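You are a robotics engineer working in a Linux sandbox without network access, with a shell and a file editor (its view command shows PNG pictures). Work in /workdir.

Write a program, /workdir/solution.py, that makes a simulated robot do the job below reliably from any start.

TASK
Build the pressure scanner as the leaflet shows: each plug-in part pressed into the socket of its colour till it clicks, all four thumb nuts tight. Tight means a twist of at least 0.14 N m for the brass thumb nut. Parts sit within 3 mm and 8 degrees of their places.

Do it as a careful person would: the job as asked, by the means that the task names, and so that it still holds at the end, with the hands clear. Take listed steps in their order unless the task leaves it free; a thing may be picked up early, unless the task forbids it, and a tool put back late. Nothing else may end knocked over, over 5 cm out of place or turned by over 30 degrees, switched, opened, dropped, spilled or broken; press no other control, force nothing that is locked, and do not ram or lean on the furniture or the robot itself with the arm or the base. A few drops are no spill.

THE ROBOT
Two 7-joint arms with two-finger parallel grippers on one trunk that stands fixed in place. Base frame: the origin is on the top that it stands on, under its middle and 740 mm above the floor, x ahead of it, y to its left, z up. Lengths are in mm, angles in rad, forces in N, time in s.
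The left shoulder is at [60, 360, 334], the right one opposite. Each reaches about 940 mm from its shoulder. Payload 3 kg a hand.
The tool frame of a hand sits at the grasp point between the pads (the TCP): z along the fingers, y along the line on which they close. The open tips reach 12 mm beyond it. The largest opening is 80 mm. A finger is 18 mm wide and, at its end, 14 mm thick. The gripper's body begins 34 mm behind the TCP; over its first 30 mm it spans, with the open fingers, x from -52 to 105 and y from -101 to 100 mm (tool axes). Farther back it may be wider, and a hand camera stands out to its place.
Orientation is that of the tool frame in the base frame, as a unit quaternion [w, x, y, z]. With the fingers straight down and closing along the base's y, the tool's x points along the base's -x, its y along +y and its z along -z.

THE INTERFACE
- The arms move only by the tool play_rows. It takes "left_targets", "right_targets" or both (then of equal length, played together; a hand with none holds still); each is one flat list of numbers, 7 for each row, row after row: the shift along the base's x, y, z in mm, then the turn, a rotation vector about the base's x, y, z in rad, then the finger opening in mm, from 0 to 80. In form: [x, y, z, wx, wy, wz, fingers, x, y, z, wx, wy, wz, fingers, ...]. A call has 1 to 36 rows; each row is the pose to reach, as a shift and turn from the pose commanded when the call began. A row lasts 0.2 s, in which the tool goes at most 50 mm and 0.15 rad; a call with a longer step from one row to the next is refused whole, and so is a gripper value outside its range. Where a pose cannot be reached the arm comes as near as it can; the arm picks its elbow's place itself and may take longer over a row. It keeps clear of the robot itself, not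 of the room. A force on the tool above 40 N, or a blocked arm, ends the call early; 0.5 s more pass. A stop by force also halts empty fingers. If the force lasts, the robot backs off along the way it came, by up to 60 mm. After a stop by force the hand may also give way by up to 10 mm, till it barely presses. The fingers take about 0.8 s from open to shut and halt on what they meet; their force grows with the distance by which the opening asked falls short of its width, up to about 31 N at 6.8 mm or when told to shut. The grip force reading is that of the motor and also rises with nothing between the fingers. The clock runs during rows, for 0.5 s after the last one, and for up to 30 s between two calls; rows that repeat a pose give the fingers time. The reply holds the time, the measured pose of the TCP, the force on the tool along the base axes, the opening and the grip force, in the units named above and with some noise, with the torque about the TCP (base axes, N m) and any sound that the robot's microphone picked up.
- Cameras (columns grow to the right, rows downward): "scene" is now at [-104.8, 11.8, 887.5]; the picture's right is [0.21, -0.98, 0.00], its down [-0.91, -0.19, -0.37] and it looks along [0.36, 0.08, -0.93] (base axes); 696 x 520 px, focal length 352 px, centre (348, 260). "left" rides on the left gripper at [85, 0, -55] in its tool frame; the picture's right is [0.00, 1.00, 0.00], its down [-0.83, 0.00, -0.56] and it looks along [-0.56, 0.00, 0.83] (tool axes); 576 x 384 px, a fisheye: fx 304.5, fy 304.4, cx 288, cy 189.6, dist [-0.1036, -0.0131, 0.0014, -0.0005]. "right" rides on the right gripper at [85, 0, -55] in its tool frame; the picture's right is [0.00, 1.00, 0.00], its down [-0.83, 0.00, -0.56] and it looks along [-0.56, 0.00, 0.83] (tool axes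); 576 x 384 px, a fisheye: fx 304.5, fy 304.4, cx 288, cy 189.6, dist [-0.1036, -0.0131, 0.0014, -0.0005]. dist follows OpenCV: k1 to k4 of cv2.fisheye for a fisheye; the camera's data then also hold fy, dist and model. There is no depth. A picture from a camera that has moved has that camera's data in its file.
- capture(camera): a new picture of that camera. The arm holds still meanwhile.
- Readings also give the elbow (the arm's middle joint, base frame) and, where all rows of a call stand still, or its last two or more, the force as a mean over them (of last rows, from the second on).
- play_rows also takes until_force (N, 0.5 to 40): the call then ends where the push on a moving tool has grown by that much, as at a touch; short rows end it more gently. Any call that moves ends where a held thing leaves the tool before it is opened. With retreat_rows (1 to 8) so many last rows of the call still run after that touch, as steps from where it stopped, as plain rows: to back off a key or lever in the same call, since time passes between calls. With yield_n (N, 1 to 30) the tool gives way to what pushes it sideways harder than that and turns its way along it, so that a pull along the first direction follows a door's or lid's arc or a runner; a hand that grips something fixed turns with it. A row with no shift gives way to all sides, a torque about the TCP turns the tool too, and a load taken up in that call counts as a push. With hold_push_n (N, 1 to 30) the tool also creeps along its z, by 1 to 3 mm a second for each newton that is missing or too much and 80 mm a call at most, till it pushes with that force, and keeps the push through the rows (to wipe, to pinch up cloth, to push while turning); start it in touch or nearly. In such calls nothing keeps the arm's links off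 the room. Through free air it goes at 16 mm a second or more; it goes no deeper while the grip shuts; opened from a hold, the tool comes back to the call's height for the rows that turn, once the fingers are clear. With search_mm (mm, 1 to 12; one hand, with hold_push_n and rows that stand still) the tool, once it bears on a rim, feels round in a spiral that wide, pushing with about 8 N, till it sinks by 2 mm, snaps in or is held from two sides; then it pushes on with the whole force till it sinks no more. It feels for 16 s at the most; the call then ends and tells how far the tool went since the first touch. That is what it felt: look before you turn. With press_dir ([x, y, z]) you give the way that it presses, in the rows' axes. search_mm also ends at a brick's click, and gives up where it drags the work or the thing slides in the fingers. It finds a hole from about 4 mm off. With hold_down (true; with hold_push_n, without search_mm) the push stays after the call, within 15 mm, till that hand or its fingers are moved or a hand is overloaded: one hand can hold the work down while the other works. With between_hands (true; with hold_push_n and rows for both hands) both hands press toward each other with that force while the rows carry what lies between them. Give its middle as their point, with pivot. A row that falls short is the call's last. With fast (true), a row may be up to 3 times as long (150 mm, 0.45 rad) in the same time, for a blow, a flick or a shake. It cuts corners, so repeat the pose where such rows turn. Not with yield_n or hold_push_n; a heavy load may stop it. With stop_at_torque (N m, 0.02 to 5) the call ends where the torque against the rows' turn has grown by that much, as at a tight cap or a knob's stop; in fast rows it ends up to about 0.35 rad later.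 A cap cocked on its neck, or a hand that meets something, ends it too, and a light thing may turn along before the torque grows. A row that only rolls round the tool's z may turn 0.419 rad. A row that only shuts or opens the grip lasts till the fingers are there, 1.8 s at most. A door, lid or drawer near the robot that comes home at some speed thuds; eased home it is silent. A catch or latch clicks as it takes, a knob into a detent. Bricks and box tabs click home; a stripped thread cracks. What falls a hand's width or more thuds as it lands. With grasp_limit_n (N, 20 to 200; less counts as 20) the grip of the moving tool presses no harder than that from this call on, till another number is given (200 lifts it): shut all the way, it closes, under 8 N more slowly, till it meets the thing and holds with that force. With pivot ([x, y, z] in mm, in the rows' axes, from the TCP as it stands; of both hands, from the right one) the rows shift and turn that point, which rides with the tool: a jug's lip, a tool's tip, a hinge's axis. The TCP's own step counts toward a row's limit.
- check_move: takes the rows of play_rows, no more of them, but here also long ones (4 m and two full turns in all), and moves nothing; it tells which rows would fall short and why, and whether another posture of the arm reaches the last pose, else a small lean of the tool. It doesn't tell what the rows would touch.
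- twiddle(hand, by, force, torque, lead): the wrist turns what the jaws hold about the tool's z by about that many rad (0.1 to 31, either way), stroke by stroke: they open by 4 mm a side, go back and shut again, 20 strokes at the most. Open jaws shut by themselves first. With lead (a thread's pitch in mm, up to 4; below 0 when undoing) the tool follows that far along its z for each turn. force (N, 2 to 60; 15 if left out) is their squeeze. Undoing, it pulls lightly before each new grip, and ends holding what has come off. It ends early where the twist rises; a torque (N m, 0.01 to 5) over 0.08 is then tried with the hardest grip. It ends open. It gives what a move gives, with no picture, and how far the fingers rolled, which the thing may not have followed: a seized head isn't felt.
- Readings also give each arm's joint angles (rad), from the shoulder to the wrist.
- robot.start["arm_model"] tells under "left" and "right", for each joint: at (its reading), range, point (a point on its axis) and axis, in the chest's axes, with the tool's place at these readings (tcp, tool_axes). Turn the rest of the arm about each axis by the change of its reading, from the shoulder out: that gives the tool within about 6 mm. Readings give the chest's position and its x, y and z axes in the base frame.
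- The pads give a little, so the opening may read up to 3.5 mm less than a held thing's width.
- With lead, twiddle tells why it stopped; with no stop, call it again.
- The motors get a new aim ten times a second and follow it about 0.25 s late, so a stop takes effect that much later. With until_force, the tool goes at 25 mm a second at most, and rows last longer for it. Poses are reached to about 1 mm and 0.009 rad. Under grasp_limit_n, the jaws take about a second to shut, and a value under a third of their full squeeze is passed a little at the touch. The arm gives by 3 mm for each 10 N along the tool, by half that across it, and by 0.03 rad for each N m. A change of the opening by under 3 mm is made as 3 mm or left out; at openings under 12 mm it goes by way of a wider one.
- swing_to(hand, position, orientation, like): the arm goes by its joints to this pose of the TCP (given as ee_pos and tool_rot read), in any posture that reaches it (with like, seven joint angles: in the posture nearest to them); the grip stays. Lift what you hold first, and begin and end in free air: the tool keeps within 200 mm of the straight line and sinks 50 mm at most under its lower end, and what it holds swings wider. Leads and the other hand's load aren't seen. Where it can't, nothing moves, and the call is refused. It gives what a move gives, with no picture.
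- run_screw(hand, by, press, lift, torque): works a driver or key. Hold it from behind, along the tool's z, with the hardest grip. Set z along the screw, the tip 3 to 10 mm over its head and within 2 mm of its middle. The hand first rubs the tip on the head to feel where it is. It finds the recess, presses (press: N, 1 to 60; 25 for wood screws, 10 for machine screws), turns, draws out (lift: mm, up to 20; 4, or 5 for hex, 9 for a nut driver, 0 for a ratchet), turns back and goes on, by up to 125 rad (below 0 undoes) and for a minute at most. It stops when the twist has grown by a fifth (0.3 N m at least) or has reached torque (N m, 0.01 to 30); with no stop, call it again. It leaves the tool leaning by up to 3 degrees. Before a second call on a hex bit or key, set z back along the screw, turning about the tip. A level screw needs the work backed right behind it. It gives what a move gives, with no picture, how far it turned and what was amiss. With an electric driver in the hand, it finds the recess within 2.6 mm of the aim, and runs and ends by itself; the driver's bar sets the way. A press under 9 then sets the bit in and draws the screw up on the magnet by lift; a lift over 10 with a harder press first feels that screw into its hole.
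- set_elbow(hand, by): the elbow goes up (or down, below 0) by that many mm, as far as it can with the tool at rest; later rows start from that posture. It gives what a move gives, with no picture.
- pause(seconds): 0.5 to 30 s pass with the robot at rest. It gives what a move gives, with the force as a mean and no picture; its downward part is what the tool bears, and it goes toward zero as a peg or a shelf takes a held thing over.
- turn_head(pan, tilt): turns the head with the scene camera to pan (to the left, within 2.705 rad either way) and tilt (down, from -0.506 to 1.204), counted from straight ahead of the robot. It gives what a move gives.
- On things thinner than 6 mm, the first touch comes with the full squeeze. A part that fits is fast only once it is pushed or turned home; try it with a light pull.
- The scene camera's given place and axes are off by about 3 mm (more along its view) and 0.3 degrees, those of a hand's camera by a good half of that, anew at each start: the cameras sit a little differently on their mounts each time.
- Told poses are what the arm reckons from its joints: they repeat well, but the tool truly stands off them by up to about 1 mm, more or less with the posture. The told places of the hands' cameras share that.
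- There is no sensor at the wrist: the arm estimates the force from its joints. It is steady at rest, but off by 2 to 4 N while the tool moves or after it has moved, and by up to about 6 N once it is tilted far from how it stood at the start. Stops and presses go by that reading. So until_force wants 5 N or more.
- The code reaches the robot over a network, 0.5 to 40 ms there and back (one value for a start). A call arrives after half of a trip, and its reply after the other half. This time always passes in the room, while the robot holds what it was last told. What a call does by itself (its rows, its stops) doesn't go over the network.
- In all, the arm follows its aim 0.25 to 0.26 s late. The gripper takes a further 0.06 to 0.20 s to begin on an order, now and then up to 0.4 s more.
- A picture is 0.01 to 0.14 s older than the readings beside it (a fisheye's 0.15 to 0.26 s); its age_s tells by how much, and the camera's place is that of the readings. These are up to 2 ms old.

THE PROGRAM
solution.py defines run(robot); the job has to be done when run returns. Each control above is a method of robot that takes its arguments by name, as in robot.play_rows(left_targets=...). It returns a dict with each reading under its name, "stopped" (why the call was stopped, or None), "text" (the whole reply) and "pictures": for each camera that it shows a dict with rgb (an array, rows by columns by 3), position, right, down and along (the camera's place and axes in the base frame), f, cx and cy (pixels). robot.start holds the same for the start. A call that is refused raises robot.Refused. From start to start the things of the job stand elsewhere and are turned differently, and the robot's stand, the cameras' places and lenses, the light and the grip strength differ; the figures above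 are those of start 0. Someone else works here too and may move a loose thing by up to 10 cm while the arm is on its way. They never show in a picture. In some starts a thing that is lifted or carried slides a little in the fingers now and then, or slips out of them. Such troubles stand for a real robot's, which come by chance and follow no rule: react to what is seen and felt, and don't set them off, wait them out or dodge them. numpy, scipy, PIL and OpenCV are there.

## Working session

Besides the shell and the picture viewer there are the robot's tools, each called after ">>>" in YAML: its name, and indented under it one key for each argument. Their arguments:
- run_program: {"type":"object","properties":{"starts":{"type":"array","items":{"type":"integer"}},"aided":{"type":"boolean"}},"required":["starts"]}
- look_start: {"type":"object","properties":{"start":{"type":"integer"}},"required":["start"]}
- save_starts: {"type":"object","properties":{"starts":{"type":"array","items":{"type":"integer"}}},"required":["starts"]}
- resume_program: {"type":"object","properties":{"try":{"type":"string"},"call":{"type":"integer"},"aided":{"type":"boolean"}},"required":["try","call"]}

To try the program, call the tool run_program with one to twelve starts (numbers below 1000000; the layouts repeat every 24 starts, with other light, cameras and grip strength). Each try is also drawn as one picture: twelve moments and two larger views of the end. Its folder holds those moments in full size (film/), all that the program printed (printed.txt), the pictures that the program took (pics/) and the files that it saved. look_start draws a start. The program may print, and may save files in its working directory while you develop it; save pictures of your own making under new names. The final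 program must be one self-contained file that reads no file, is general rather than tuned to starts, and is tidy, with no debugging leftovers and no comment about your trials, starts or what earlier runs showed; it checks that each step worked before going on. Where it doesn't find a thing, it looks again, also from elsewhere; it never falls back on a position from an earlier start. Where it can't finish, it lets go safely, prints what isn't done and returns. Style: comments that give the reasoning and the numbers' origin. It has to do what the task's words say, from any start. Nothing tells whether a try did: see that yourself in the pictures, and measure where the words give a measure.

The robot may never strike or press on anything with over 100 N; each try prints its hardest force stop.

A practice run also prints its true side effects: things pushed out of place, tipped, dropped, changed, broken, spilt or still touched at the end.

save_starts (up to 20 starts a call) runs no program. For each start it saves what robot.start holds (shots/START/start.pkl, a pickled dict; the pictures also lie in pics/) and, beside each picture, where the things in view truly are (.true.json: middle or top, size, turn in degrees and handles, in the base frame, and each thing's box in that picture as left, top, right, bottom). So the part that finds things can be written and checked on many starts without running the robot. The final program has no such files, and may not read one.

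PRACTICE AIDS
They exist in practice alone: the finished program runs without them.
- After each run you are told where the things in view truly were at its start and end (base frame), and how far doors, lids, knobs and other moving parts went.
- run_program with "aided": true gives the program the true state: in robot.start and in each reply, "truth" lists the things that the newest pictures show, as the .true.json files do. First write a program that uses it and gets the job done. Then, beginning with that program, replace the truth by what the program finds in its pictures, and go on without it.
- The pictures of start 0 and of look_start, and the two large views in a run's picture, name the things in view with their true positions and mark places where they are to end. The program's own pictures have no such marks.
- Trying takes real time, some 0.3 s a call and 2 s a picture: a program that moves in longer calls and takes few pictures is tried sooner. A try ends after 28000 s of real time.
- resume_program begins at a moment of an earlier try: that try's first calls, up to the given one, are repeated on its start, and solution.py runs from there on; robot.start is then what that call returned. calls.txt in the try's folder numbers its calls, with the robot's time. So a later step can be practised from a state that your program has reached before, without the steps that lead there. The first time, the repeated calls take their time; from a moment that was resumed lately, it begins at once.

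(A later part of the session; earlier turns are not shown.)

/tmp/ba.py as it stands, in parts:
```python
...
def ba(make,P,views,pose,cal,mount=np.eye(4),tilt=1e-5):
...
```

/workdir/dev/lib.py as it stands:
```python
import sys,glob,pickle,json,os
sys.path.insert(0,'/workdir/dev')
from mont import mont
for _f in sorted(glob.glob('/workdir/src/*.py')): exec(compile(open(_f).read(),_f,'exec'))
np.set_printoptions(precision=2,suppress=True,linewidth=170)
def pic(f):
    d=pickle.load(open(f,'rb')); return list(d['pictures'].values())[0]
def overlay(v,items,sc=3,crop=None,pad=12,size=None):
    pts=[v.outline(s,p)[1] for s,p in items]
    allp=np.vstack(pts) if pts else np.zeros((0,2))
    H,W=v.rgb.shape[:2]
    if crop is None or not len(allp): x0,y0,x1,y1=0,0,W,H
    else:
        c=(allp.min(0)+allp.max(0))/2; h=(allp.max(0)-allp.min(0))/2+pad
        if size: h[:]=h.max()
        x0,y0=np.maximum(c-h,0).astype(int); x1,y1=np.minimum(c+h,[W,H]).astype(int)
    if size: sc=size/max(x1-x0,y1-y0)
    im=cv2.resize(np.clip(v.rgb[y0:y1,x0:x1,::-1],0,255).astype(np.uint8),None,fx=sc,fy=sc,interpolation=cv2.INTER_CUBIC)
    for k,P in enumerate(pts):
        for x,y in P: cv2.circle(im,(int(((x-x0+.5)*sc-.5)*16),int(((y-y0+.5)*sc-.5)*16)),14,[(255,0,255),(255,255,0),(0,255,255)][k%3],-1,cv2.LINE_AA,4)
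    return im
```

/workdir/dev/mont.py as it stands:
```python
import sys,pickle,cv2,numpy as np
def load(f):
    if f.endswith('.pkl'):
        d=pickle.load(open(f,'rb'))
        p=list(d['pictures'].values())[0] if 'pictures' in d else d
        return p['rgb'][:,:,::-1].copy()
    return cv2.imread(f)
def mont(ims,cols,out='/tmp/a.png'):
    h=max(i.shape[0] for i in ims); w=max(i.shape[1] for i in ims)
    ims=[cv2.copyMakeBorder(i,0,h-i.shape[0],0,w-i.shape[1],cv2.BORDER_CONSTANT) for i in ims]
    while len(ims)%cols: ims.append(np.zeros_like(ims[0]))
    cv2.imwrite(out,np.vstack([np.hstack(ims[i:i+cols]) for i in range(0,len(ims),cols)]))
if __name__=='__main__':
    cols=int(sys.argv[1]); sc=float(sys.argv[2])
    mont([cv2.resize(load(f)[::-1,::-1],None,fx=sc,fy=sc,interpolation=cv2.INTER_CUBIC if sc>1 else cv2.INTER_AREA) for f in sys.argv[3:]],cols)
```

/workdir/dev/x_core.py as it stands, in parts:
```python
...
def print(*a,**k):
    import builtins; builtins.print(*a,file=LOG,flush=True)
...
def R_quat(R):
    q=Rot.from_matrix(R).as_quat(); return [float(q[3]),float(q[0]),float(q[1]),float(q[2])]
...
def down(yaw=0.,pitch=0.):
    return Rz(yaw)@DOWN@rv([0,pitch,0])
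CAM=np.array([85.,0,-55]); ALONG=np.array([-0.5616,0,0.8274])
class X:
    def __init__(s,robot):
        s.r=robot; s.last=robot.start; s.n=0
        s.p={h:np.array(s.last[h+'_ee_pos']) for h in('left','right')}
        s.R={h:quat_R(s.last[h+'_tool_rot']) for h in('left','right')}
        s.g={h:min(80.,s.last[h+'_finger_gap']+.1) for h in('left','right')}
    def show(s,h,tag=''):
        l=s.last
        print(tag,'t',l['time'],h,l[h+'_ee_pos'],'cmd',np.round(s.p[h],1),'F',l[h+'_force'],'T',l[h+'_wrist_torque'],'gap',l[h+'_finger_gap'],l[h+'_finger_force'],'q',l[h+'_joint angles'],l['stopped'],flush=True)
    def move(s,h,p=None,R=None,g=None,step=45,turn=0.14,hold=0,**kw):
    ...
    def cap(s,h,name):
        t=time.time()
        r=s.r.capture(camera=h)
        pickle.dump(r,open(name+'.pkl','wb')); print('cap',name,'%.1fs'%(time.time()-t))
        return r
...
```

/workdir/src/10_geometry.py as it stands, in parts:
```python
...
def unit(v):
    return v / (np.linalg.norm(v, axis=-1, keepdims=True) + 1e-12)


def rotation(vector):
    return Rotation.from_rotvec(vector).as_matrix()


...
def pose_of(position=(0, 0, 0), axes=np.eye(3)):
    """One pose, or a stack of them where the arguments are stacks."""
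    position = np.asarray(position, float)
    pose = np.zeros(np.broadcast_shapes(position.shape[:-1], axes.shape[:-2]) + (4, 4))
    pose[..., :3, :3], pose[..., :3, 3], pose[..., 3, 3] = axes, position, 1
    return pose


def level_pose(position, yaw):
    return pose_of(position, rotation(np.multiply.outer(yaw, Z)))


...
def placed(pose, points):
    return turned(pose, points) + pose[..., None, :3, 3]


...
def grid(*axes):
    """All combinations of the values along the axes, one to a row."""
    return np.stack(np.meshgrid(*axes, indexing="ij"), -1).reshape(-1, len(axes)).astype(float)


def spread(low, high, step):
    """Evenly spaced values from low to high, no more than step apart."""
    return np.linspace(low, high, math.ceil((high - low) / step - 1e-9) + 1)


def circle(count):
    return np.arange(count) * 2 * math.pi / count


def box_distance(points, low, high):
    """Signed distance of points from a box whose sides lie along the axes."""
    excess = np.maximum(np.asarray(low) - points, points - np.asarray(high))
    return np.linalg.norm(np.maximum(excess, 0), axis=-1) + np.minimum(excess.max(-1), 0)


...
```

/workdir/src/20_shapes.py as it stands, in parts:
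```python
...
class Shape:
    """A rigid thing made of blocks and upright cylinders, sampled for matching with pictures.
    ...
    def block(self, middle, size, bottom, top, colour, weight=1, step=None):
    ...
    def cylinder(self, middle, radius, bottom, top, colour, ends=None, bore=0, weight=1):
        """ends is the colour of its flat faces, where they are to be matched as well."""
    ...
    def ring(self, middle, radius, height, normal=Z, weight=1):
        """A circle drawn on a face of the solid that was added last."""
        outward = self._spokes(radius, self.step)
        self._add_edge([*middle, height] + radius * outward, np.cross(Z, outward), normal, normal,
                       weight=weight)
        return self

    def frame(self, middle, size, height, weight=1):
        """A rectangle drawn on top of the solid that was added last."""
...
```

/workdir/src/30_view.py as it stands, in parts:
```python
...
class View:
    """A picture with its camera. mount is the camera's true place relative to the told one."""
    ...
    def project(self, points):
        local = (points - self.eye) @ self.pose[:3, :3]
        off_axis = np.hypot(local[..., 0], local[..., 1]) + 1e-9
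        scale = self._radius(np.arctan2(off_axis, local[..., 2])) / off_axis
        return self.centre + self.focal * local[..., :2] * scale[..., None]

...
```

View /tmp/a.png

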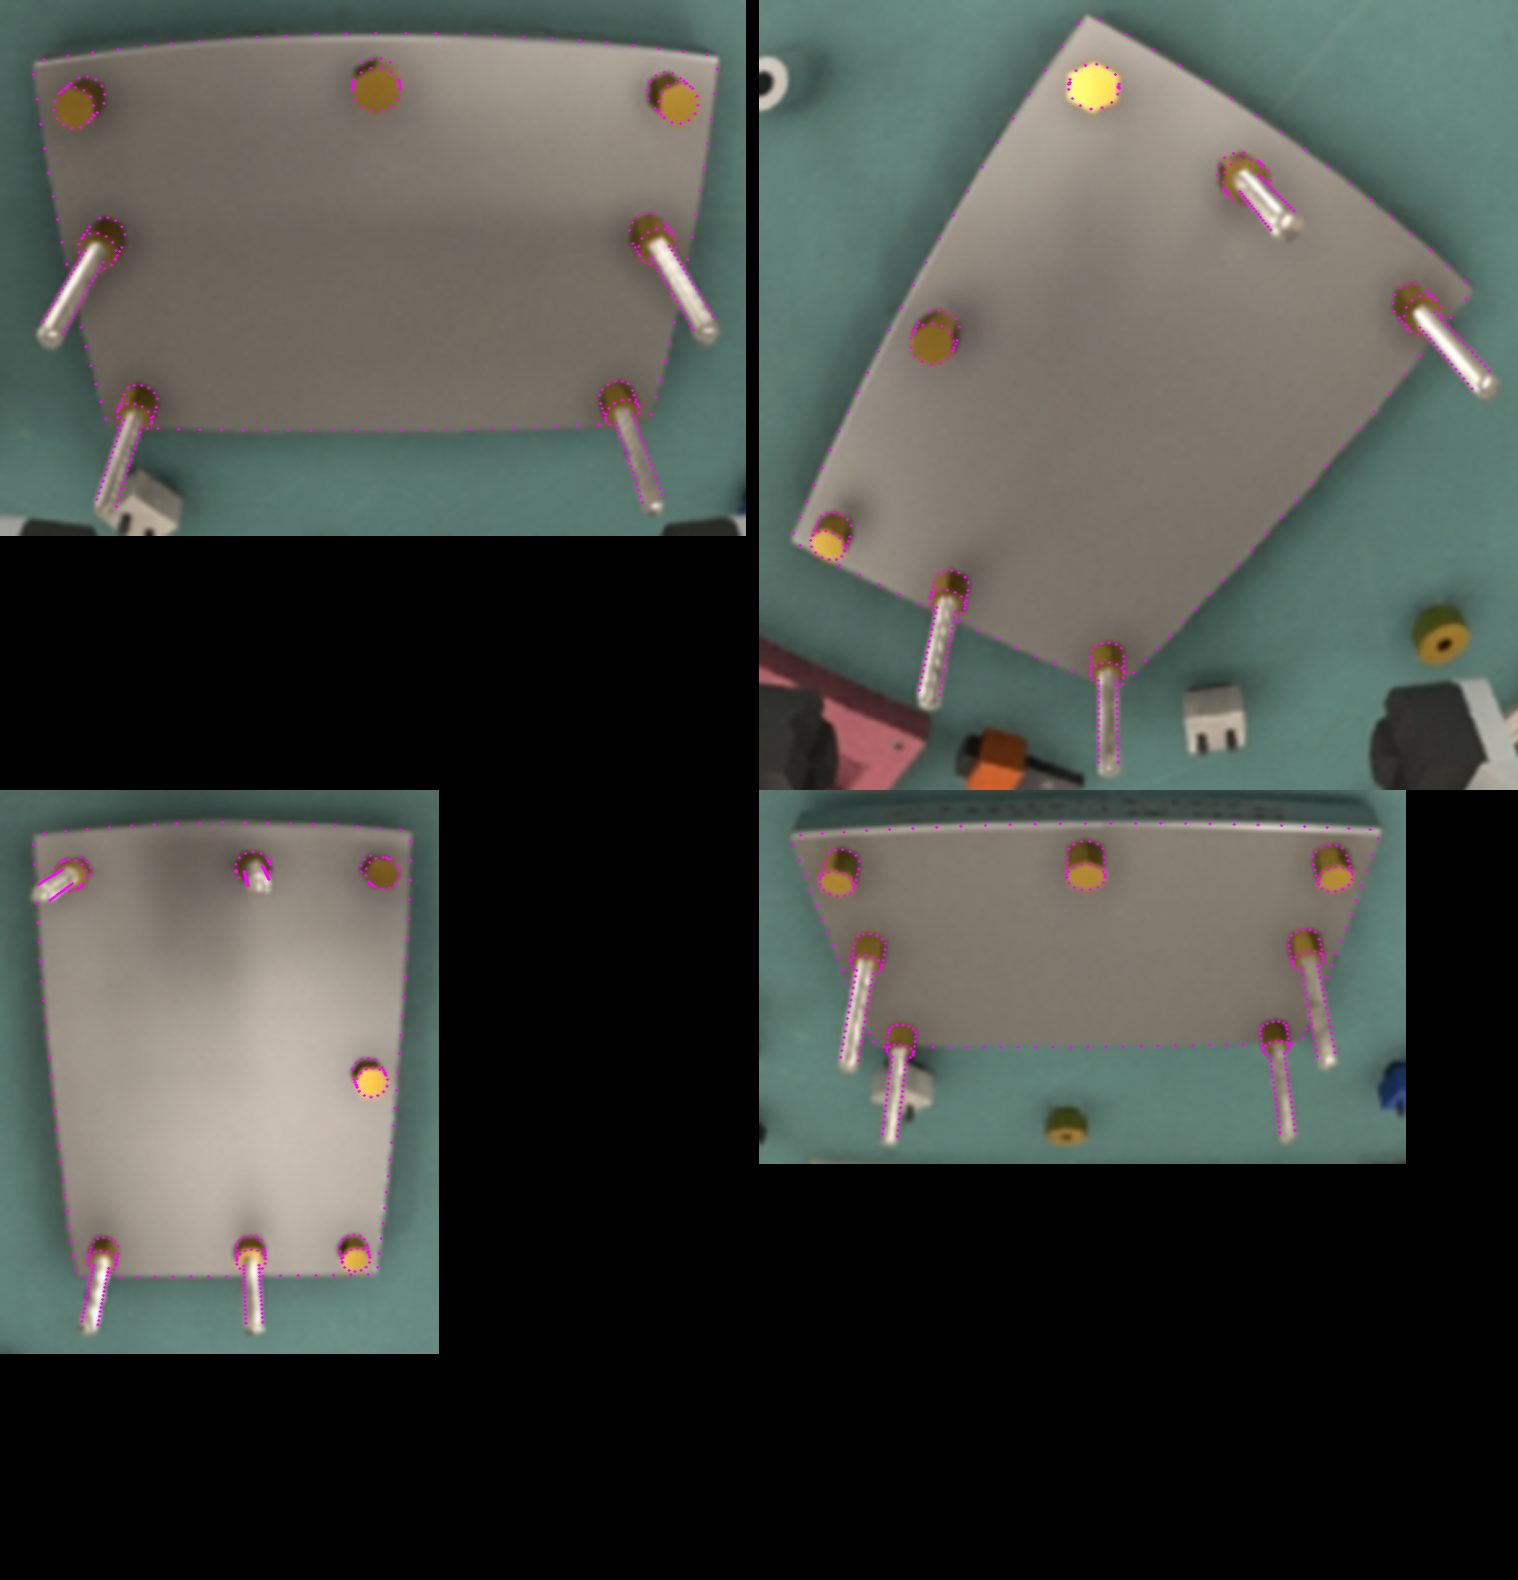

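```bash
cd /workdir; cp /tmp/ba.py dev/ba.py; cat > /tmp/ba2.py <<'E'
exec(open('/workdir/dev/ba.py').read().split("if __name__")[0])
mL,mR=pickle.load(open('/tmp/mounts.pkl','rb'))
def logger(p):
    s=Shape(1.5).block((0,0),(p['L'],p['W']),0,2,None,step=6,weight=.5)
    for x in(-62,62):
        for y in(-24,24): s.ring((x,y),p['ri'],2).ring((x,y),p['ro'],2)
    s.block((p['bx'],p['by']),(p['bl'],p['bw']),2,p['bt'],None).frame((p['bx'],p['by']),(p['bil'],p['biw']),p['bt'])
    s.block((p['ox'],p['oy']),(p['ol'],p['ow']),2,p['ot'],None).frame((p['ox'],p['oy']),(p['oil'],p['oiw']),p['ot'])
    return s
ims=[]
V=[View(pic(f'runs/006_start2/logL{k}.pkl'),gap=80) for k in range(4)]
s,T,mL=ba(logger,dict(L=144,W=66,ri=2.9,ro=5,bx=-16,by=0,bl=40,bw=20,bt=12,bil=31,biw=12,ox=24,oy=0,ol=18,ow=22,ot=10,oil=12,oiw=16),V,level_pose([375,170,14],np.radians(-91)),True)
ims+=[overlay(V[k],[(s,T)],crop=True,size=760) for k in (1,)]
def sens(p):
    s=Shape(1.5).block((0,0),(p['L'],p['W']),0,2,None,step=6,weight=.5)
    for x in(-62,62):
        for y in(p['y1'],p['y1']-48): s.ring((x,y),p['ri'],2).ring((x,y),p['ro'],2)
    s.block((p['bx'],p['by']),(p['bl'],p['bw']),2,p['bt'],None)
    for k in(-1.5,-.5,.5,1.5):
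        s.block((k*p['ox'],p['oy']),(p['ol'],p['ow']),2,p['ot'],None).frame((k*p['ox'],p['oy']),(p['oil'],p['oiw']),p['ot'])
    return s
V=[View(pic(f'runs/006_start2/senL{k}.pkl'),gap=80) for k in range(4)]+[View(pic(f'runs/004_start2/sen_top.pkl'),gap=80)]
R=Rotation.from_euler('ZY',[27,-5.7],degrees=True).as_matrix()
s,T,_=ba(sens,dict(L=144,W=98,y1=40,ri=2.9,ro=5,bx=0,by=4,bl=36,bw=14,bt=15,ox=31,oy=-31,ol=20,ow=18,ot=10,oil=15,oiw=11),V,pose_of(np.array([141,153,15])-7.5*R[:,2],R),False,mL,1)
ims+=[overlay(V[k],[(s,T)],crop=True,size=760) for k in (2,)]
def sensor(p):
    s=Shape(1.5).block((0,0),(p['L'],p['W']),p['b'],18,None).block((0,0),(p['pl'],p['pw']),p['pb'],p['b'],None)
    for x in(-1,1): s.cylinder((x*p['nx'],0),p['nr'],18,p['nt'],None,ends='a')
    return s
PS=dict(L=18,W=18,b=6,pl=14,pw=10,pb=0,nx=4.5,nr=1.8,nt=24)
sm=[]
V=[View(pic(f'runs/006_start2/whiteR{k}.pkl'),gap=80) for k in range(3)]
s,T,_=ba(sensor,PS,V,level_pose([367,-155,0],np.radians(-138)),False,mR); sm+=[overlay(V[1],[(s,T)],crop=True,size=304)]
V=[View(pic(f'runs/004_start2/red{k}.pkl'),gap=80) for k in range(3)]
R=rotation(Z*np.radians(-9))@rotation(-Y*math.pi/2)
s,T,_=ba(sensor,PS,V,pose_of(np.array([309,-368,9])-12*R[:,2],R),False,mR); sm+=[overlay(V[1],[(s,T)],crop=True,size=304)]
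def term(p): return Shape(1.5).block((0,0),(p['L'],p['W']),p['b'],20,None).block((0,0),(p['pl'],p['pw']),p['pb'],p['b'],None)
V=[View(pic(f'runs/004_start2/term{k}.pkl'),gap=80) for k in range(2)]
R=rotation(Z*np.radians(6))@rotation(Y*math.pi/2)
s,T,_=ba(term,dict(L=16,W=20,b=6,pl=10,pw=14,pb=0),V,pose_of(np.array([320,-219,8])-10*R[:,2],R),False,mR); sm+=[overlay(V[0],[(s,T)],crop=True,size=304)]
def ctl(p): return Shape(1.5).block((0,0),(p['L'],p['W']),p['b'],15,None).block((p['sx'],p['sy']),(p['sl'],p['sw']),15,p['st'],None)
V=[View(pic(f'runs/006_start2/ctlR{k}.pkl'),gap=80) for k in range(3)]
s,T,_=ba(ctl,dict(L=40,W=20,b=6,sx=0,sy=0,sl=18,sw=14,st=16),V,level_pose([424,-261,0],np.radians(-73)),False,mR); sm+=[overlay(V[0],[(s,T)],crop=True,size=304)]
def sp(p): return Shape(1.5).cylinder((0,0),p['r'],0,20,None,ends='a',bore=p['bore'])
V=[View(pic(f'runs/006_start2/spacerR{k}.pkl'),gap=80) for k in range(3)]
s,T,_=ba(sp,dict(r=6,bore=3),V,level_pose([293,-402,0],0),False,mR); sm+=[overlay(V[0],[(s,T)],crop=True,size=304)]
V=[View(pic(f'runs/006_start2/logL{k}.pkl'),gap=80) for k in range(4)]
s,T,_=ba(lambda p:Shape(1.5).cylinder((0,0),p['r'],p['b'],12,None,ends='a',bore=p['bore']),dict(r=9,b=0,bore=2.8),V,level_pose([313,139,0],0),False,mL)
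mont(ims,2); a=cv2.imread('/tmp/a.png'); mont(sm,5); mont([a,cv2.imread('/tmp/a.png')],1); cv2.imwrite('/tmp/a.png',cv2.imread('/tmp/a.png')[:1070])
E
python3 /tmp/ba2.py | sed "s/'//g"
```

```text
pose [373.76 170.91  13.12] -90.73 [ 0. -0.  1.] mount [ 0.74 -0.04 -1.77] [ 0.04  0.04 -0.13] med 0.215
{L: 143.37, W: 65.69, ri: 2.82, ro: 5.05, bx: -15.95, by: 0.05, bl: 40.04, bw: 20.21, bt: 11.66, bil: 32.38, biw: 12.5, ox: 24.04, oy: -0.06, ol: 17.94, ow: 22.09, ot: 11.77, oil: 12.05, oiw: 16.29}
pose [140.52 154.92   6.73] 27.21 [-0.08 -0.05  1.  ] mount [-0.  0. -0.] [-0. -0.  0.] med 0.221
{L: 143.76, W: 97.51, y1: 38.8, ri: 3.85, ro: 3.86, bx: -0.35, by: 1.97, bl: 36.01, bw: 9.12, bt: 14.37, ox: 32.05, oy: -34.06, ol: 20.08, ow: 15.38, ot: 8.73, oil: 20.1, oiw: 15.43}
pose [ 366.54 -155.95   -0.1 ] -138.23 [-0. -0.  1.] mount [ 0. -0. -0.] [-0.  0. -0.] med 0.236
{L: 17.64, W: 17.7, b: 6.76, pl: 12.64, pw: 12.95, pb: 0.39, nx: 4.48, nr: 1.38, nt: 24.44}
pose [ 321.94 -370.57    9.99] -161.1 [-0.97  0.23 -0.  ] mount [ 0. -0. -0.] [ 0.  0. -0.] med 0.273
{L: 17.02, W: 17.48, b: 6.28, pl: 13.48, pw: 8.57, pb: 0.98, nx: 4.21, nr: 1.68, nt: 26.42}
pose [ 311.06 -220.71    9.33] -62.57 [0.99 0.12 0.  ] mount [-0.  0.  0.] [-0. -0.  0.] med 0.273
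{L: 15.03, W: 19.9, b: 5.13, pl: 8.34, pw: 13.78, pb: -0.21}
pose [ 423.69 -260.86   -0.36] -73.65 [-0.  0.  1.] mount [-0. -0.  0.] [ 0. -0. -0.] med 0.212
{L: 39.73, W: 18.57, b: 6.92, sx: 0.04, sy: 0.39, sl: 18.04, sw: 14.09, st: 17.38}
pose [ 293.58 -401.57    0.66] -5.69 [ 0. -0.  1.] mount [-0. -0. -0.] [-0. -0.  0.] med 0.267
{r: 5.86, bore: 2.79}
pose [311.81 139.66  -0.59] -32.45 [0. 0. 1.] mount [-0.  0. -0.] [ 0. -0.  0.] med 0.123
{r: 8.79, b: 3.53, bore: 2.57}
```

View /tmp/a.png

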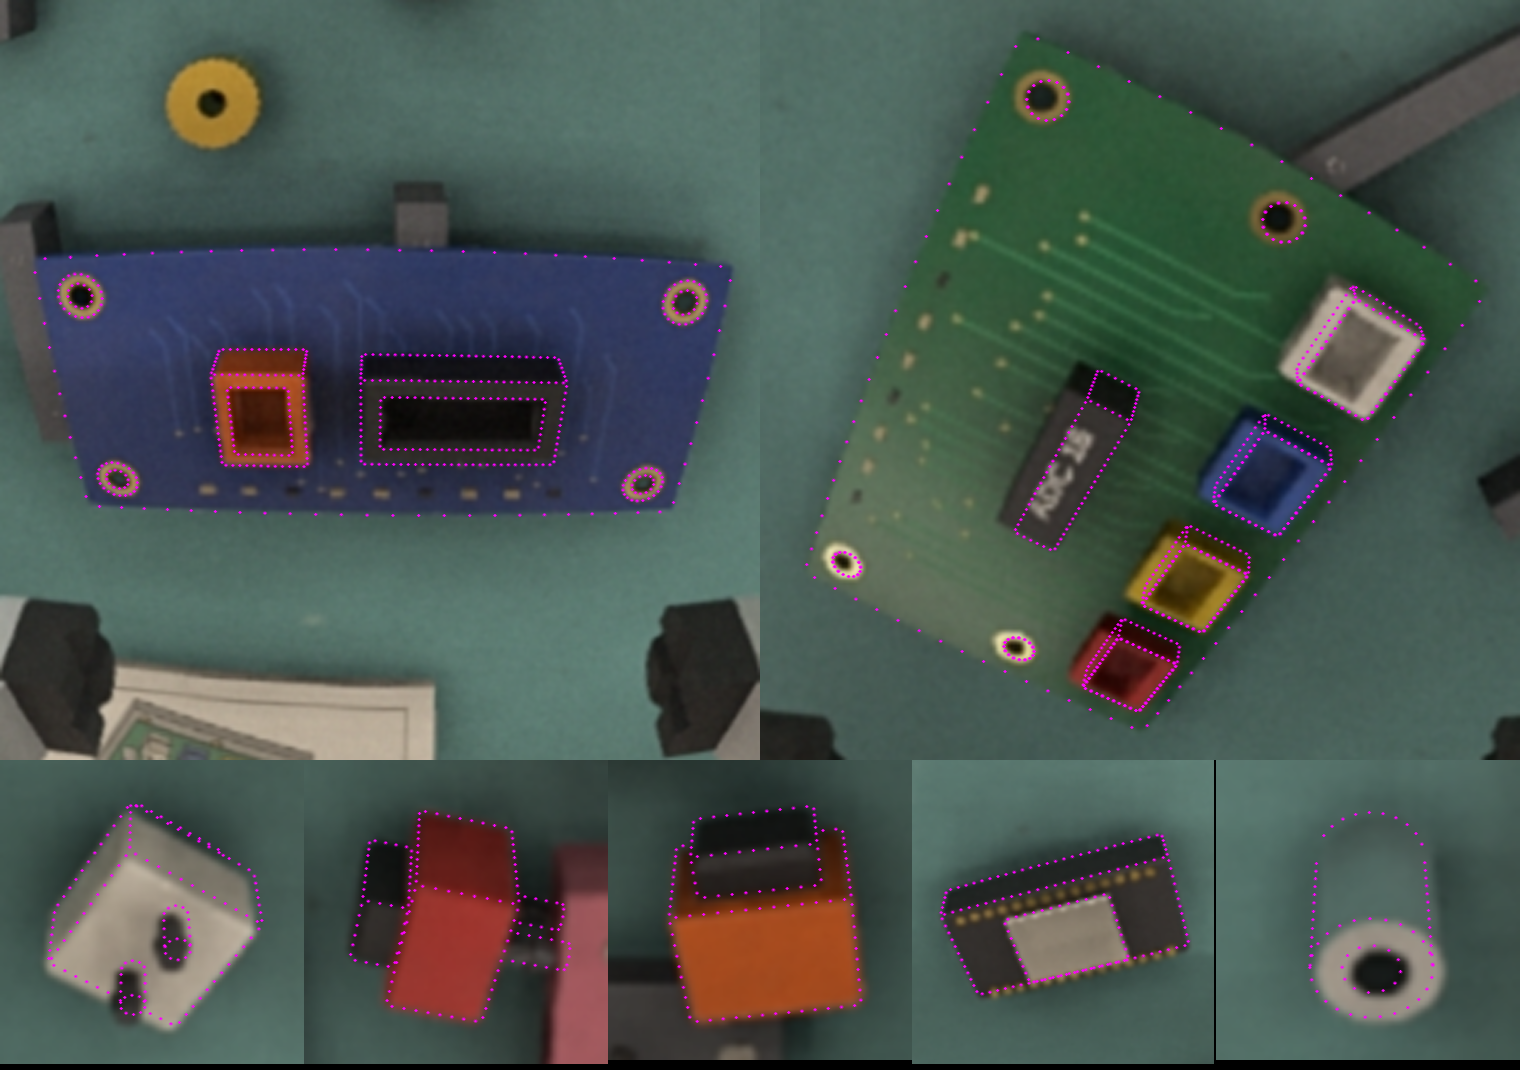

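```bash
cd /workdir; python3 - <<'E'
s=open('/tmp/ba2.py').read()
s=s.replace("by=4,bl=36,bw=14,bt=15,ox=31,oy=-31,ol=20,ow=18,ot=10,oil=15,oiw=11),V,pose_of(np.array([141,153,15])-7.5*R[:,2],R)","by=4,bl=36,bw=14,bt=14.6,ox=32,oy=-32,ol=20,ow=20,ot=9,oil=16,oiw=11),V,pose_of([140.6,154.6,6.7],R)")
s=s.split("def sensor(p)")[0]+"mont(ims,2)"
open('/tmp/ba3.py','w').write(s)
E
python3 /tmp/ba3.py | sed "s/'//g"
cat > src/50_arm.py <<'E'

# ----------------------------------------------------------------------------------- kinematics

# Link lengths as they follow from robot.start["arm_model"]: upper arm, offset of the elbow,
# forearm, offset of the wrist, and wrist to TCP.
UPPER_ARM, ELBOW_OFFSET, FOREARM, WRIST_OFFSET, HAND_LENGTH = 316, 82.5, 384, 88, 207
RELAXED = np.array([0, -0.2, 0, 2.2, 0, 1.1, -0.785])  # elbow up, tool down, last joint centred


def bead_row(link, start, end, radius, count):
    return [[link, *point, radius] for point in np.linspace(start, end, count)]


# The arm as balls (link, x, y, z, radius), measured in pictures of it. The links are
# 0 shoulder, 1 upper arm, 2 and 3 the two sides of the elbow, 4 forearm, 5 wrist, 6 hand.
BALLS = np.array(
    bead_row(0, (0, -75, 0), (0, -25, -120), 55, 3)
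    + bead_row(1, (0, 75, 0), (0, 0, 150), 55, 4)
    + bead_row(2, (-82, 0, -100), (0, 56, 0), 55, 4)
    + bead_row(3, (0, -56, 0), (-82, 0, 110), 55, 4)
    + bead_row(4, (0, 0, -235), (0, 20, -195), 55, 2)
    + bead_row(4, (0, 65, -140), (0, 90, -60), 36, 3)
    + bead_row(4, (0, 78, 0), (0, 78, 0), 52, 1)
    + bead_row(5, (0, 0, 0), (50, 0, 0), 50, 2)
    + bead_row(5, (88, 0, -40), (88, 0, 70), 46, 4))


def hand_points(gap):
    """Points all over the hand's surface in the tool frame, closest together on the fingers."""
    body = grid([-19, 0, 19], spread(-101, 101, 12), [-35, -55, -78, -100])
    small_box = grid([-52, -40, -28], [-16, 0, 16], [-44, -62, -79])
    lens = [[x, y, z] for x, z in ((76, -62), (87, -54), (98, -47), (110, -66), (90, -81), (55, -78))
            for y in (-13, 0, 13)]
    handle = grid([-20, 20], [-100, -70, 70, 92], [-125, -145])
    tips = grid(spread(-9, 9, 3), gap / 2 + spread(0, 14, 3.5), [TIP, 4, -2, -8])
    roots = np.vstack([grid([-10, 0, 10], gap / 2 + np.array([out - 10, out]), [z])
                       for out, z in ((19, -15), (24, -22), (26, -30))])
    fingers = np.vstack([tips, roots])
    return np.vstack([fingers, fingers * [1, -1, 1], body, small_box, lens, handle])


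TIP = 12  # the fingertips reach this far beyond the TCP


def body_distance(points):
    """Distance from the parts of the robot that never move: the mast and the arms' feet."""
    radial = np.hypot(points[..., 0], points[..., 1])
    drum = box_distance(np.stack([radial, points[..., 2]], -1), (-50, -50), (50, 80))
    plate = box_distance(points, (-90, -29, 80), (64, 29, 102))
    upright = points + np.multiply.outer(0.1 * np.maximum(points[..., 2] - 100, 0), X)  # it leans back
    nearest = np.minimum(np.minimum(drum, plate), box_distance(upright, (-25, -18, 0), (10, 18, 1000)))
    aside = np.abs(points[..., 1]) - 360
    column = np.stack([np.hypot(points[..., 0] - 60, aside), points[..., 2]], -1)
    foot = np.stack([points[..., 0] - 60, aside, points[..., 2]], -1)
    for part in (box_distance(column, (-58, -50), (58, 260)),
                 box_distance(foot, (-105, -35, -50), (25, 35, 100)) - 40,
                 box_distance(foot, (-125, -62, -50), (42, 62, -12)) - 30):
        nearest = np.minimum(nearest, part)
    return nearest


class Chain:
    """Kinematics of one arm. Joint angles are as the robot reads them."""

    def __init__(self, model, chest):
        self.shoulder = np.add(model["point"][0], chest)
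        self.low, self.high = np.array(model["range"]).T
        sense = np.sign(model["axis"][0][2])  # one arm counts its rolling joints the other way
        self.sense = np.array([sense, 1, sense, 1, sense, 1, sense])

    def links(self, joints):
        """Poses of the seven links, the last being the tool; for one posture or a stack."""
        angles = np.moveaxis(joints * self.sense, -1, 0)
        steps = (self.shoulder, 0 * X, UPPER_ARM * Z, 0 * X, FOREARM * Z - ELBOW_OFFSET * X, 0 * X,
                 WRIST_OFFSET * X + HAND_LENGTH * Z)
        pose, poses = np.eye(4), []
        for index, (step, angle) in enumerate(zip(steps, angles)):
            pose = pose @ pose_of(step, rotation(np.multiply.outer(angle, Y if index % 2 else Z)))
            if index == 2:
                pose = pose @ pose_of(ELBOW_OFFSET * X)
            poses.append(pose)
        return np.stack(poses, -3)

    def postures(self, tools, rolls):
        """Inverse kinematics in closed form, for each tool pose and each angle of the last joint.

        Gives two postures (wrist bent either way) for each angle, NaN where there is none.
        """
        def dot(a, b):
            return (a * b).sum(-1, keepdims=True)

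        tool_x, tool_y, tool_z, tcp = (tools[:, None, :3, k] for k in range(4))
        q7 = np.tile(rolls * self.sense[6], 2)[..., None]
        bend = np.repeat([1, -1], np.shape(rolls)[-1])[:, None]
        x6, y6 = np.sin(q7) * tool_y - np.cos(q7) * tool_x, np.sin(q7) * tool_x + np.cos(q7) * tool_y
        reach = tcp - HAND_LENGTH * tool_z - WRIST_OFFSET * x6 - self.shoulder
        with np.errstate(invalid="ignore"):
            # The distance from shoulder to wrist fixes the elbow's angle.
            a = 2 * (FOREARM * UPPER_ARM - ELBOW_OFFSET ** 2)
            b = 2 * ELBOW_OFFSET * (FOREARM + UPPER_ARM)
            rest = dot(reach, reach) - UPPER_ARM ** 2 - FOREARM ** 2 - 2 * ELBOW_OFFSET ** 2
            q4 = math.atan2(b, a) + np.arccos(rest / math.hypot(a, b))
            # That fixes the forearm's angle to this line, and it is square to joint 6.
            along = UPPER_ARM * np.cos(q4) + ELBOW_OFFSET * np.sin(q4) + FOREARM
            across = ELBOW_OFFSET * (np.cos(q4) - 1) - UPPER_ARM * np.sin(q4)
            u, v = dot(reach, x6), dot(reach, tool_z)
            q6 = np.arctan2(u, v) - bend * np.arccos(along / np.hypot(u, v))
        fore = np.sin(q6) * x6 + np.cos(q6) * tool_z
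        x4 = (reach - along * fore) / across
        y4 = np.cross(fore, x4)
        upper = np.cos(q4) * fore - np.sin(q4) * x4
        # Of the shoulder's two ways to point the upper arm, take the one that twists it less.
        y2 = unit(np.cross(Z, upper))
        y2 = y2 * np.where(dot(y2, y4) < 0, -1, 1)
        q1 = np.arctan2(-y2[..., :1], y2[..., 1:2])
        q2 = np.arctan2(dot(np.cross(Z, upper), y2), upper[..., 2:])
        q3 = np.arctan2(dot(np.cross(y2, y4), upper), dot(y2, y4))
        q5 = np.arctan2(dot(np.cross(y4, y6), fore), dot(y4, y6))
        return np.concatenate(np.broadcast_arrays(q1, q2, q3, q4, q5, q6, q7), -1) * self.sense

E
cat > /tmp/t.py <<'E'
exec(open('/workdir/dev/lib.py').read())
st=pickle.load(open('shots/2/start.pkl','rb'))
for h in('left','right'):
    c=Chain(st['arm_model'][h],st['chest position']); q=np.array(st[h+'_joint angles'])
    L=c.links(q); print(L[6],st[h+'_ee_pos'],L[3][:3,3],st[h+'_elbow']); print(q,c.postures(L[6][None],q[6:]))
c=Chain(st['arm_model']['right'],st['chest position']);print(c.links(np.array([2.087, 1.176, -2.32, 2.805, 0.757, 1.417, -0.81]))[6])
E
python3 /tmp/t.py
```

```text
pose [373.76 170.91  13.12] -90.73 [ 0. -0.  1.] mount [ 0.74 -0.04 -1.77] [ 0.04  0.04 -0.13] med 0.215
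{L: 143.37, W: 65.69, ri: 2.82, ro: 5.05, bx: -15.95, by: 0.05, bl: 40.04, bw: 20.21, bt: 11.66, bil: 32.38, biw: 12.5, ox: 24.04, oy: -0.06, ol: 17.94, ow: 22.09, ot: 11.77, oil: 12.05, oiw: 16.29}
pose [140.53 155.01   6.68] 27.16 [-0.09 -0.05  1.  ] mount [-0.  0. -0.] [-0. -0.  0.] med 0.214
{L: 143.72, W: 97.49, y1: 40.11, ri: 2.74, ro: 5.05, bx: -0.3, by: 4.16, bl: 35.67, bw: 13.73, bt: 14.39, ox: 32.04, oy: -31.91, ol: 20.06, ow: 20.03, ot: 8.59, oil: 20.15, oiw: 11.06}
[[ -1.     0.    -0.   423.76]
 [  0.     1.     0.    70.28]
 [  0.     0.    -1.   333.34]
 [  0.     0.     0.     1.  ]] [557.4, -44.3, 333.2] [195.71 260.76 613.98] [195.1, 261.1, 614.0]
[ 0.57  0.29  0.13  1.69 -0.04  1.17  0.7 ] [[[ 0.83 -0.25 -0.15  2.34 -0.04  1.05  0.7 ]
  [-2.48 -2.38 -0.    2.34 -3.1   3.1   0.7 ]]]
[[  -1.     -0.     -0.    283.41]
 [  -0.      1.      0.   -440.46]
 [   0.      0.     -1.    287.36]
 [   0.      0.      0.      1.  ]] [448.6, -501.5, 287.0] [  31.66 -347.15  658.99] [32.1, -346.9, 658.9]
[-0.37 -0.35  0.02  2.57  0.01  0.93 -0.36] [[[-0.36 -1.07  0.02  3.02  0.01  1.2  -0.36]
  [ 2.79 -2.57 -0.01  3.02  3.13  3.59 -0.36]]]
[[  -1.     -0.      0.    228.25]
 [  -0.      1.      0.   -272.72]
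 [  -0.      0.     -1.    300.26]
 [   0.      0.      0.      1.  ]]
```

```bash
cd /workdir; sed -i 's/^                 WRIST_OFFSET \* X + HAND_LENGTH \* Z)/                 HAND_LENGTH * Z - WRIST_OFFSET * X)/; s/(0, 0, 0), (50, 0, 0), 50, 2/(0, 0, 0), (-50, 0, 0), 50, 2/; s/(88, 0, -40), (88, 0, 70)/(-88, 0, -40), (-88, 0, 70)/' src/50_arm.py; python3 /tmp/t.py | grep -v '^ \[ '; cat > /tmp/t2.py <<'E'
exec(open('/workdir/dev/lib.py').read())
ims=[]
for s in (0,1,23,21):
    st=pickle.load(open(f'shots/{s}/start.pkl','rb')); v=View(st['pictures']['scene']); im=st['pictures']['scene']['rgb'][:,:,::-1].copy()
    m=np.zeros(im.shape[:2],np.uint8)
    for h in('left','right'):
        c=Chain(st['arm_model'][h],st['chest position']); L=c.links(np.array(st[h+'_joint angles']))
        for b in BALLS:
            p=placed(L[int(b[0])],b[None,1:4])[0]
            pts=v.project(p+b[4]*unit(np.random.randn(300,3)))
            cv2.fillConvexPoly(m,cv2.convexHull(pts.astype(np.int32)),1)
        for x,y in v.project(placed(L[6],hand_points(80))): cv2.circle(im,(int(x),int(y)),0,(255,0,0),-1)
    cv2.drawContours(im,cv2.findContours(m,cv2.RETR_LIST,cv2.CHAIN_APPROX_NONE)[0],-1,(0,0,255),1)
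    G=grid(np.arange(-160,150,4),np.arange(-470,470,4),np.arange(0,500,4)); G=G[np.abs(body_distance(G)+3)<3]
    m[:]=0
    for x,y in v.project(G): cv2.circle(m,(int(x),int(y)),2,1,-1)
    cv2.drawContours(im,cv2.findContours(m,cv2.RETR_EXTERNAL,cv2.CHAIN_APPROX_NONE)[0],-1,(0,255,255),1)
    ims.append(im)
mont(ims,2)
E
python3 /tmp/t2.py
```

```text
[[ -1.     0.    -0.   557.72]
[ 0.57  0.29  0.13  1.69 -0.04  1.17  0.7 ] [[[ 0.57  0.29  0.13  1.69 -0.04  1.17  0.7 ]
  [-2.48 -2.14 -0.02  1.69 -3.1   2.69  0.7 ]]]
[[  -1.     -0.     -0.    448.27]
[-0.37 -0.35  0.02  2.57  0.01  0.93 -0.36] [[[-0.37 -0.35  0.02  2.57  0.01  0.93 -0.36]
  [ 2.79 -2.58  0.    2.57  3.13  3.13 -0.36]]]
[[  -1.     -0.      0.    349.88]
```

View /tmp/a.png

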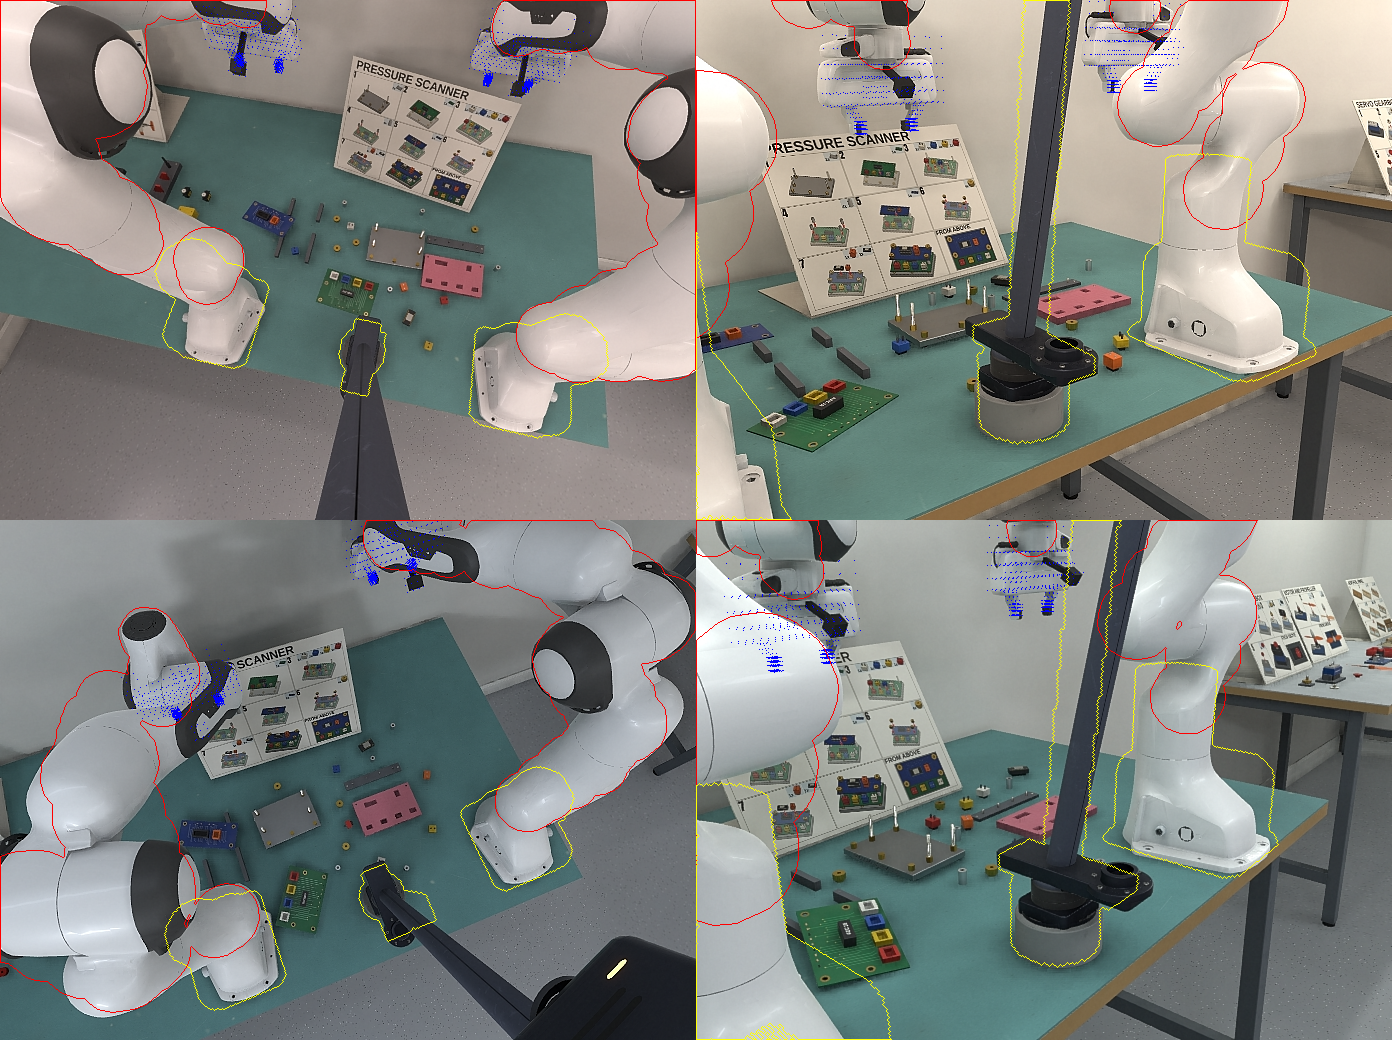

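```bash
cd /workdir; python3 - <<'E'
s=open('src/50_arm.py').read()
s=s.replace("0.1 * np.maximum(points[..., 2] - 100, 0), X)","0.13 * np.maximum(points[..., 2] - 100, 0), X)").replace("(-25, -18, 0), (10, 18, 1000)","(-45, -18, 0), (10, 18, 1000)").replace("(-90, -29, 80)","(-110, -29, 80)")
open('src/50_arm.py','w').write(s)
E
sed -e 's/^class X:/class XX:/' -i dev/x_core.py
cat > dev/x_more.py <<'E'
def best_q(c,T,near=None):
    Q=c.postures(T[None],np.linspace(c.low[6],c.high[6],120))[0]
    m=np.minimum(Q-c.low,c.high-Q); cost=((Q-RELAXED)**2*[.3,.2,1,0,1,.2,.02]).sum(1)+np.where(m.min(1)>.03,0,1e3)
    return Q[np.nanargmin(cost)]
def swing(x,h,p,R):
    c=Chain(x.r.start['arm_model'][h],[0,0,334]); q=best_q(c,pose_of(p,R)); t=time.time(); t0=x.last['time']; q0=np.array(x.last[h+'_joint angles'])
    x.last=x.r.swing_to(hand=h,position=[float(a) for a in p],orientation=R_quat(R),like=q.tolist())
    x.p[h]=np.array(p,float); x.R[h]=R
    print('like',q.round(2),'dq %.2f'%np.abs(q-q0).max(),'sim %.1f'%(x.last['time']-t0)); x.show(h,'swing %.1fs'%(time.time()-t))
E
cat > /tmp/e.py <<'E'
def run(robot):
    x=XX(robot)
    x.move('left',[672,128,380])
    swing(x,'left',[400,400,350],down(0))
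    swing(x,'right',[288,34,120],down(0)); x.cap('right','lag0'); time.sleep(.3); x.cap('right','lag1'); time.sleep(1); x.cap('right','lag2')
    x.move('right',[288,34,120],down(1.5)); x.cap('right','lag3'); time.sleep(.3); x.cap('right','lag4'); time.sleep(1); x.cap('right','lag5')
    x.move('right',[288,-10,120]); x.cap('right','lag6'); time.sleep(.3); x.cap('right','lag7'); time.sleep(1); x.cap('right','lag8')
    for d in ([.3,0,0],[.3,0,0],[.3,0,0],[-.3,0,0],[-.3,0,0],[-.3,0,0],[0,.3,0],[0,.3,0],[0,-.3,0],[0,-.3,0],[0,0,-10],[0,0,-10],[0,0,10],[0,0,0]):
        x.move('right',x.p['right']+d)
    x.move('right',hold=10)
    def probe(h,d):
        r=robot.check_move(**{h+'_targets':[*d,0,0,0,40]}); print('probe',x.p[h],d,r['text'])
    swing(x,'right',[250,0,100],down(0)); probe('right',[-250,0,0]); probe('right',[0,0,-150])
    x.move('right',[250,0,150]); probe('right',[-250,0,0])
    swing(x,'right',[200,0,80],down(2.9)); probe('right',[-200,0,0]); x.move('right',[170,0,45]);  probe('right',[-170,0,0]); probe('right',[-100,0,-37])
    x.move('right',[170,0,100])
    swing(x,'right',[200,-120,100],down(1.57)); probe('right',[-200,0,0]);probe('right',[-140,0,-90])
    swing(x,'right',[400,-400,300],down(0))
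    swing(x,'left',[300,0,200],down(-1.57))
    swing(x,'left',[250,-200,100],down(-1.57)); probe('left',[-250,0,0]); probe('left',[-172,-30,-90]); probe('left',[-100,-160,-90])
E
cat src/*.py dev/x_core.py dev/x_more.py /tmp/e.py > solution.py
```

```text
(no output)
```

>>> run_program:
  starts: [19]
  aided: true

```text
start 19: the program ran to its end; ended at 46 s after 49 calls; force stops 0; side effects: none; picture: runs/007_start19/film.png
truly, at the start (base frame, mm): scanner base middle [288.0, 34.0, 28.0], turned -91.0 degrees; sensor board middle [255.0, 213.0, 22.0], turned 96.0 degrees; logger board middle [372.0, 203.0, 20.0], turned 79.0 degrees; steel spacer middle [414.0, -57.0, 10.0], turned -115.0 degrees; steel spacer middle [190.0, 36.0, 10.0], turned -154.0 degrees; steel spacer middle [436.0, -115.0, 10.0], turned -54.0 degrees; steel spacer middle [172.0, -180.0, 10.0], turned 8.0 degrees; red pressure sensor middle [354.0, -295.0, 12.0], turned -139.0 degrees; yellow pressure sensor middle [447.0, 1.0, 12.0], turned 107.0 degrees; blue pressure sensor middle [164.0, 93.0, 12.0], turned 136.0 degrees; white pressure sensor middle [66.0, -97.0, 12.0], turned 133.0 degrees; controller module middle [378.0, -387.0, 8.0], turned 78.0 degrees; terminal block middle [421.0, -340.0, 10.0], turned -177.0 degrees; brass thumb nut middle [100.0, 150.0, 6.0], turned 92.0 degrees; brass thumb nut middle [349.0, 315.0, 6.0], turned 72.0 degrees; brass thumb nut middle [477.0, -275.0, 6.0], turned 87.0 degrees
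truly, at the end (base frame, mm): sensor board middle [255.0, 213.0, 22.0], turned 96.0 degrees; logger board middle [372.0, 203.0, 20.0], turned 79.0 degrees; steel spacer middle [414.0, -57.0, 10.0], turned -115.0 degrees; steel spacer middle [436.0, -115.0, 10.0], turned -54.0 degrees; steel spacer middle [172.0, -180.0, 10.0], turned 8.0 degrees; red pressure sensor middle [354.0, -295.0, 12.0], turned -139.0 degrees; yellow pressure sensor middle [447.0, 1.0, 12.0], turned 107.0 degrees; blue pressure sensor middle [164.0, 93.0, 12.0], turned 136.0 degrees; white pressure sensor middle [66.0, -97.0, 12.0], turned 133.0 degrees; controller module middle [378.0, -387.0, 8.0], turned 78.0 degrees; terminal block middle [421.0, -340.0, 10.0], turned -177.0 degrees; brass thumb nut middle [100.0, 150.0, 6.0], turned 92.0 degrees; brass thumb nut middle [349.0, 315.0, 6.0], turned 72.0 degrees; brass thumb nut middle [477.0, -275.0, 6.0], turned 87.0 degrees; brass thumb nut middle [394.0, 5.0, 6.0], turned -56.0 degrees; leaflet middle [585.0, -6.0, 133.0], turned -94.0 degrees
```

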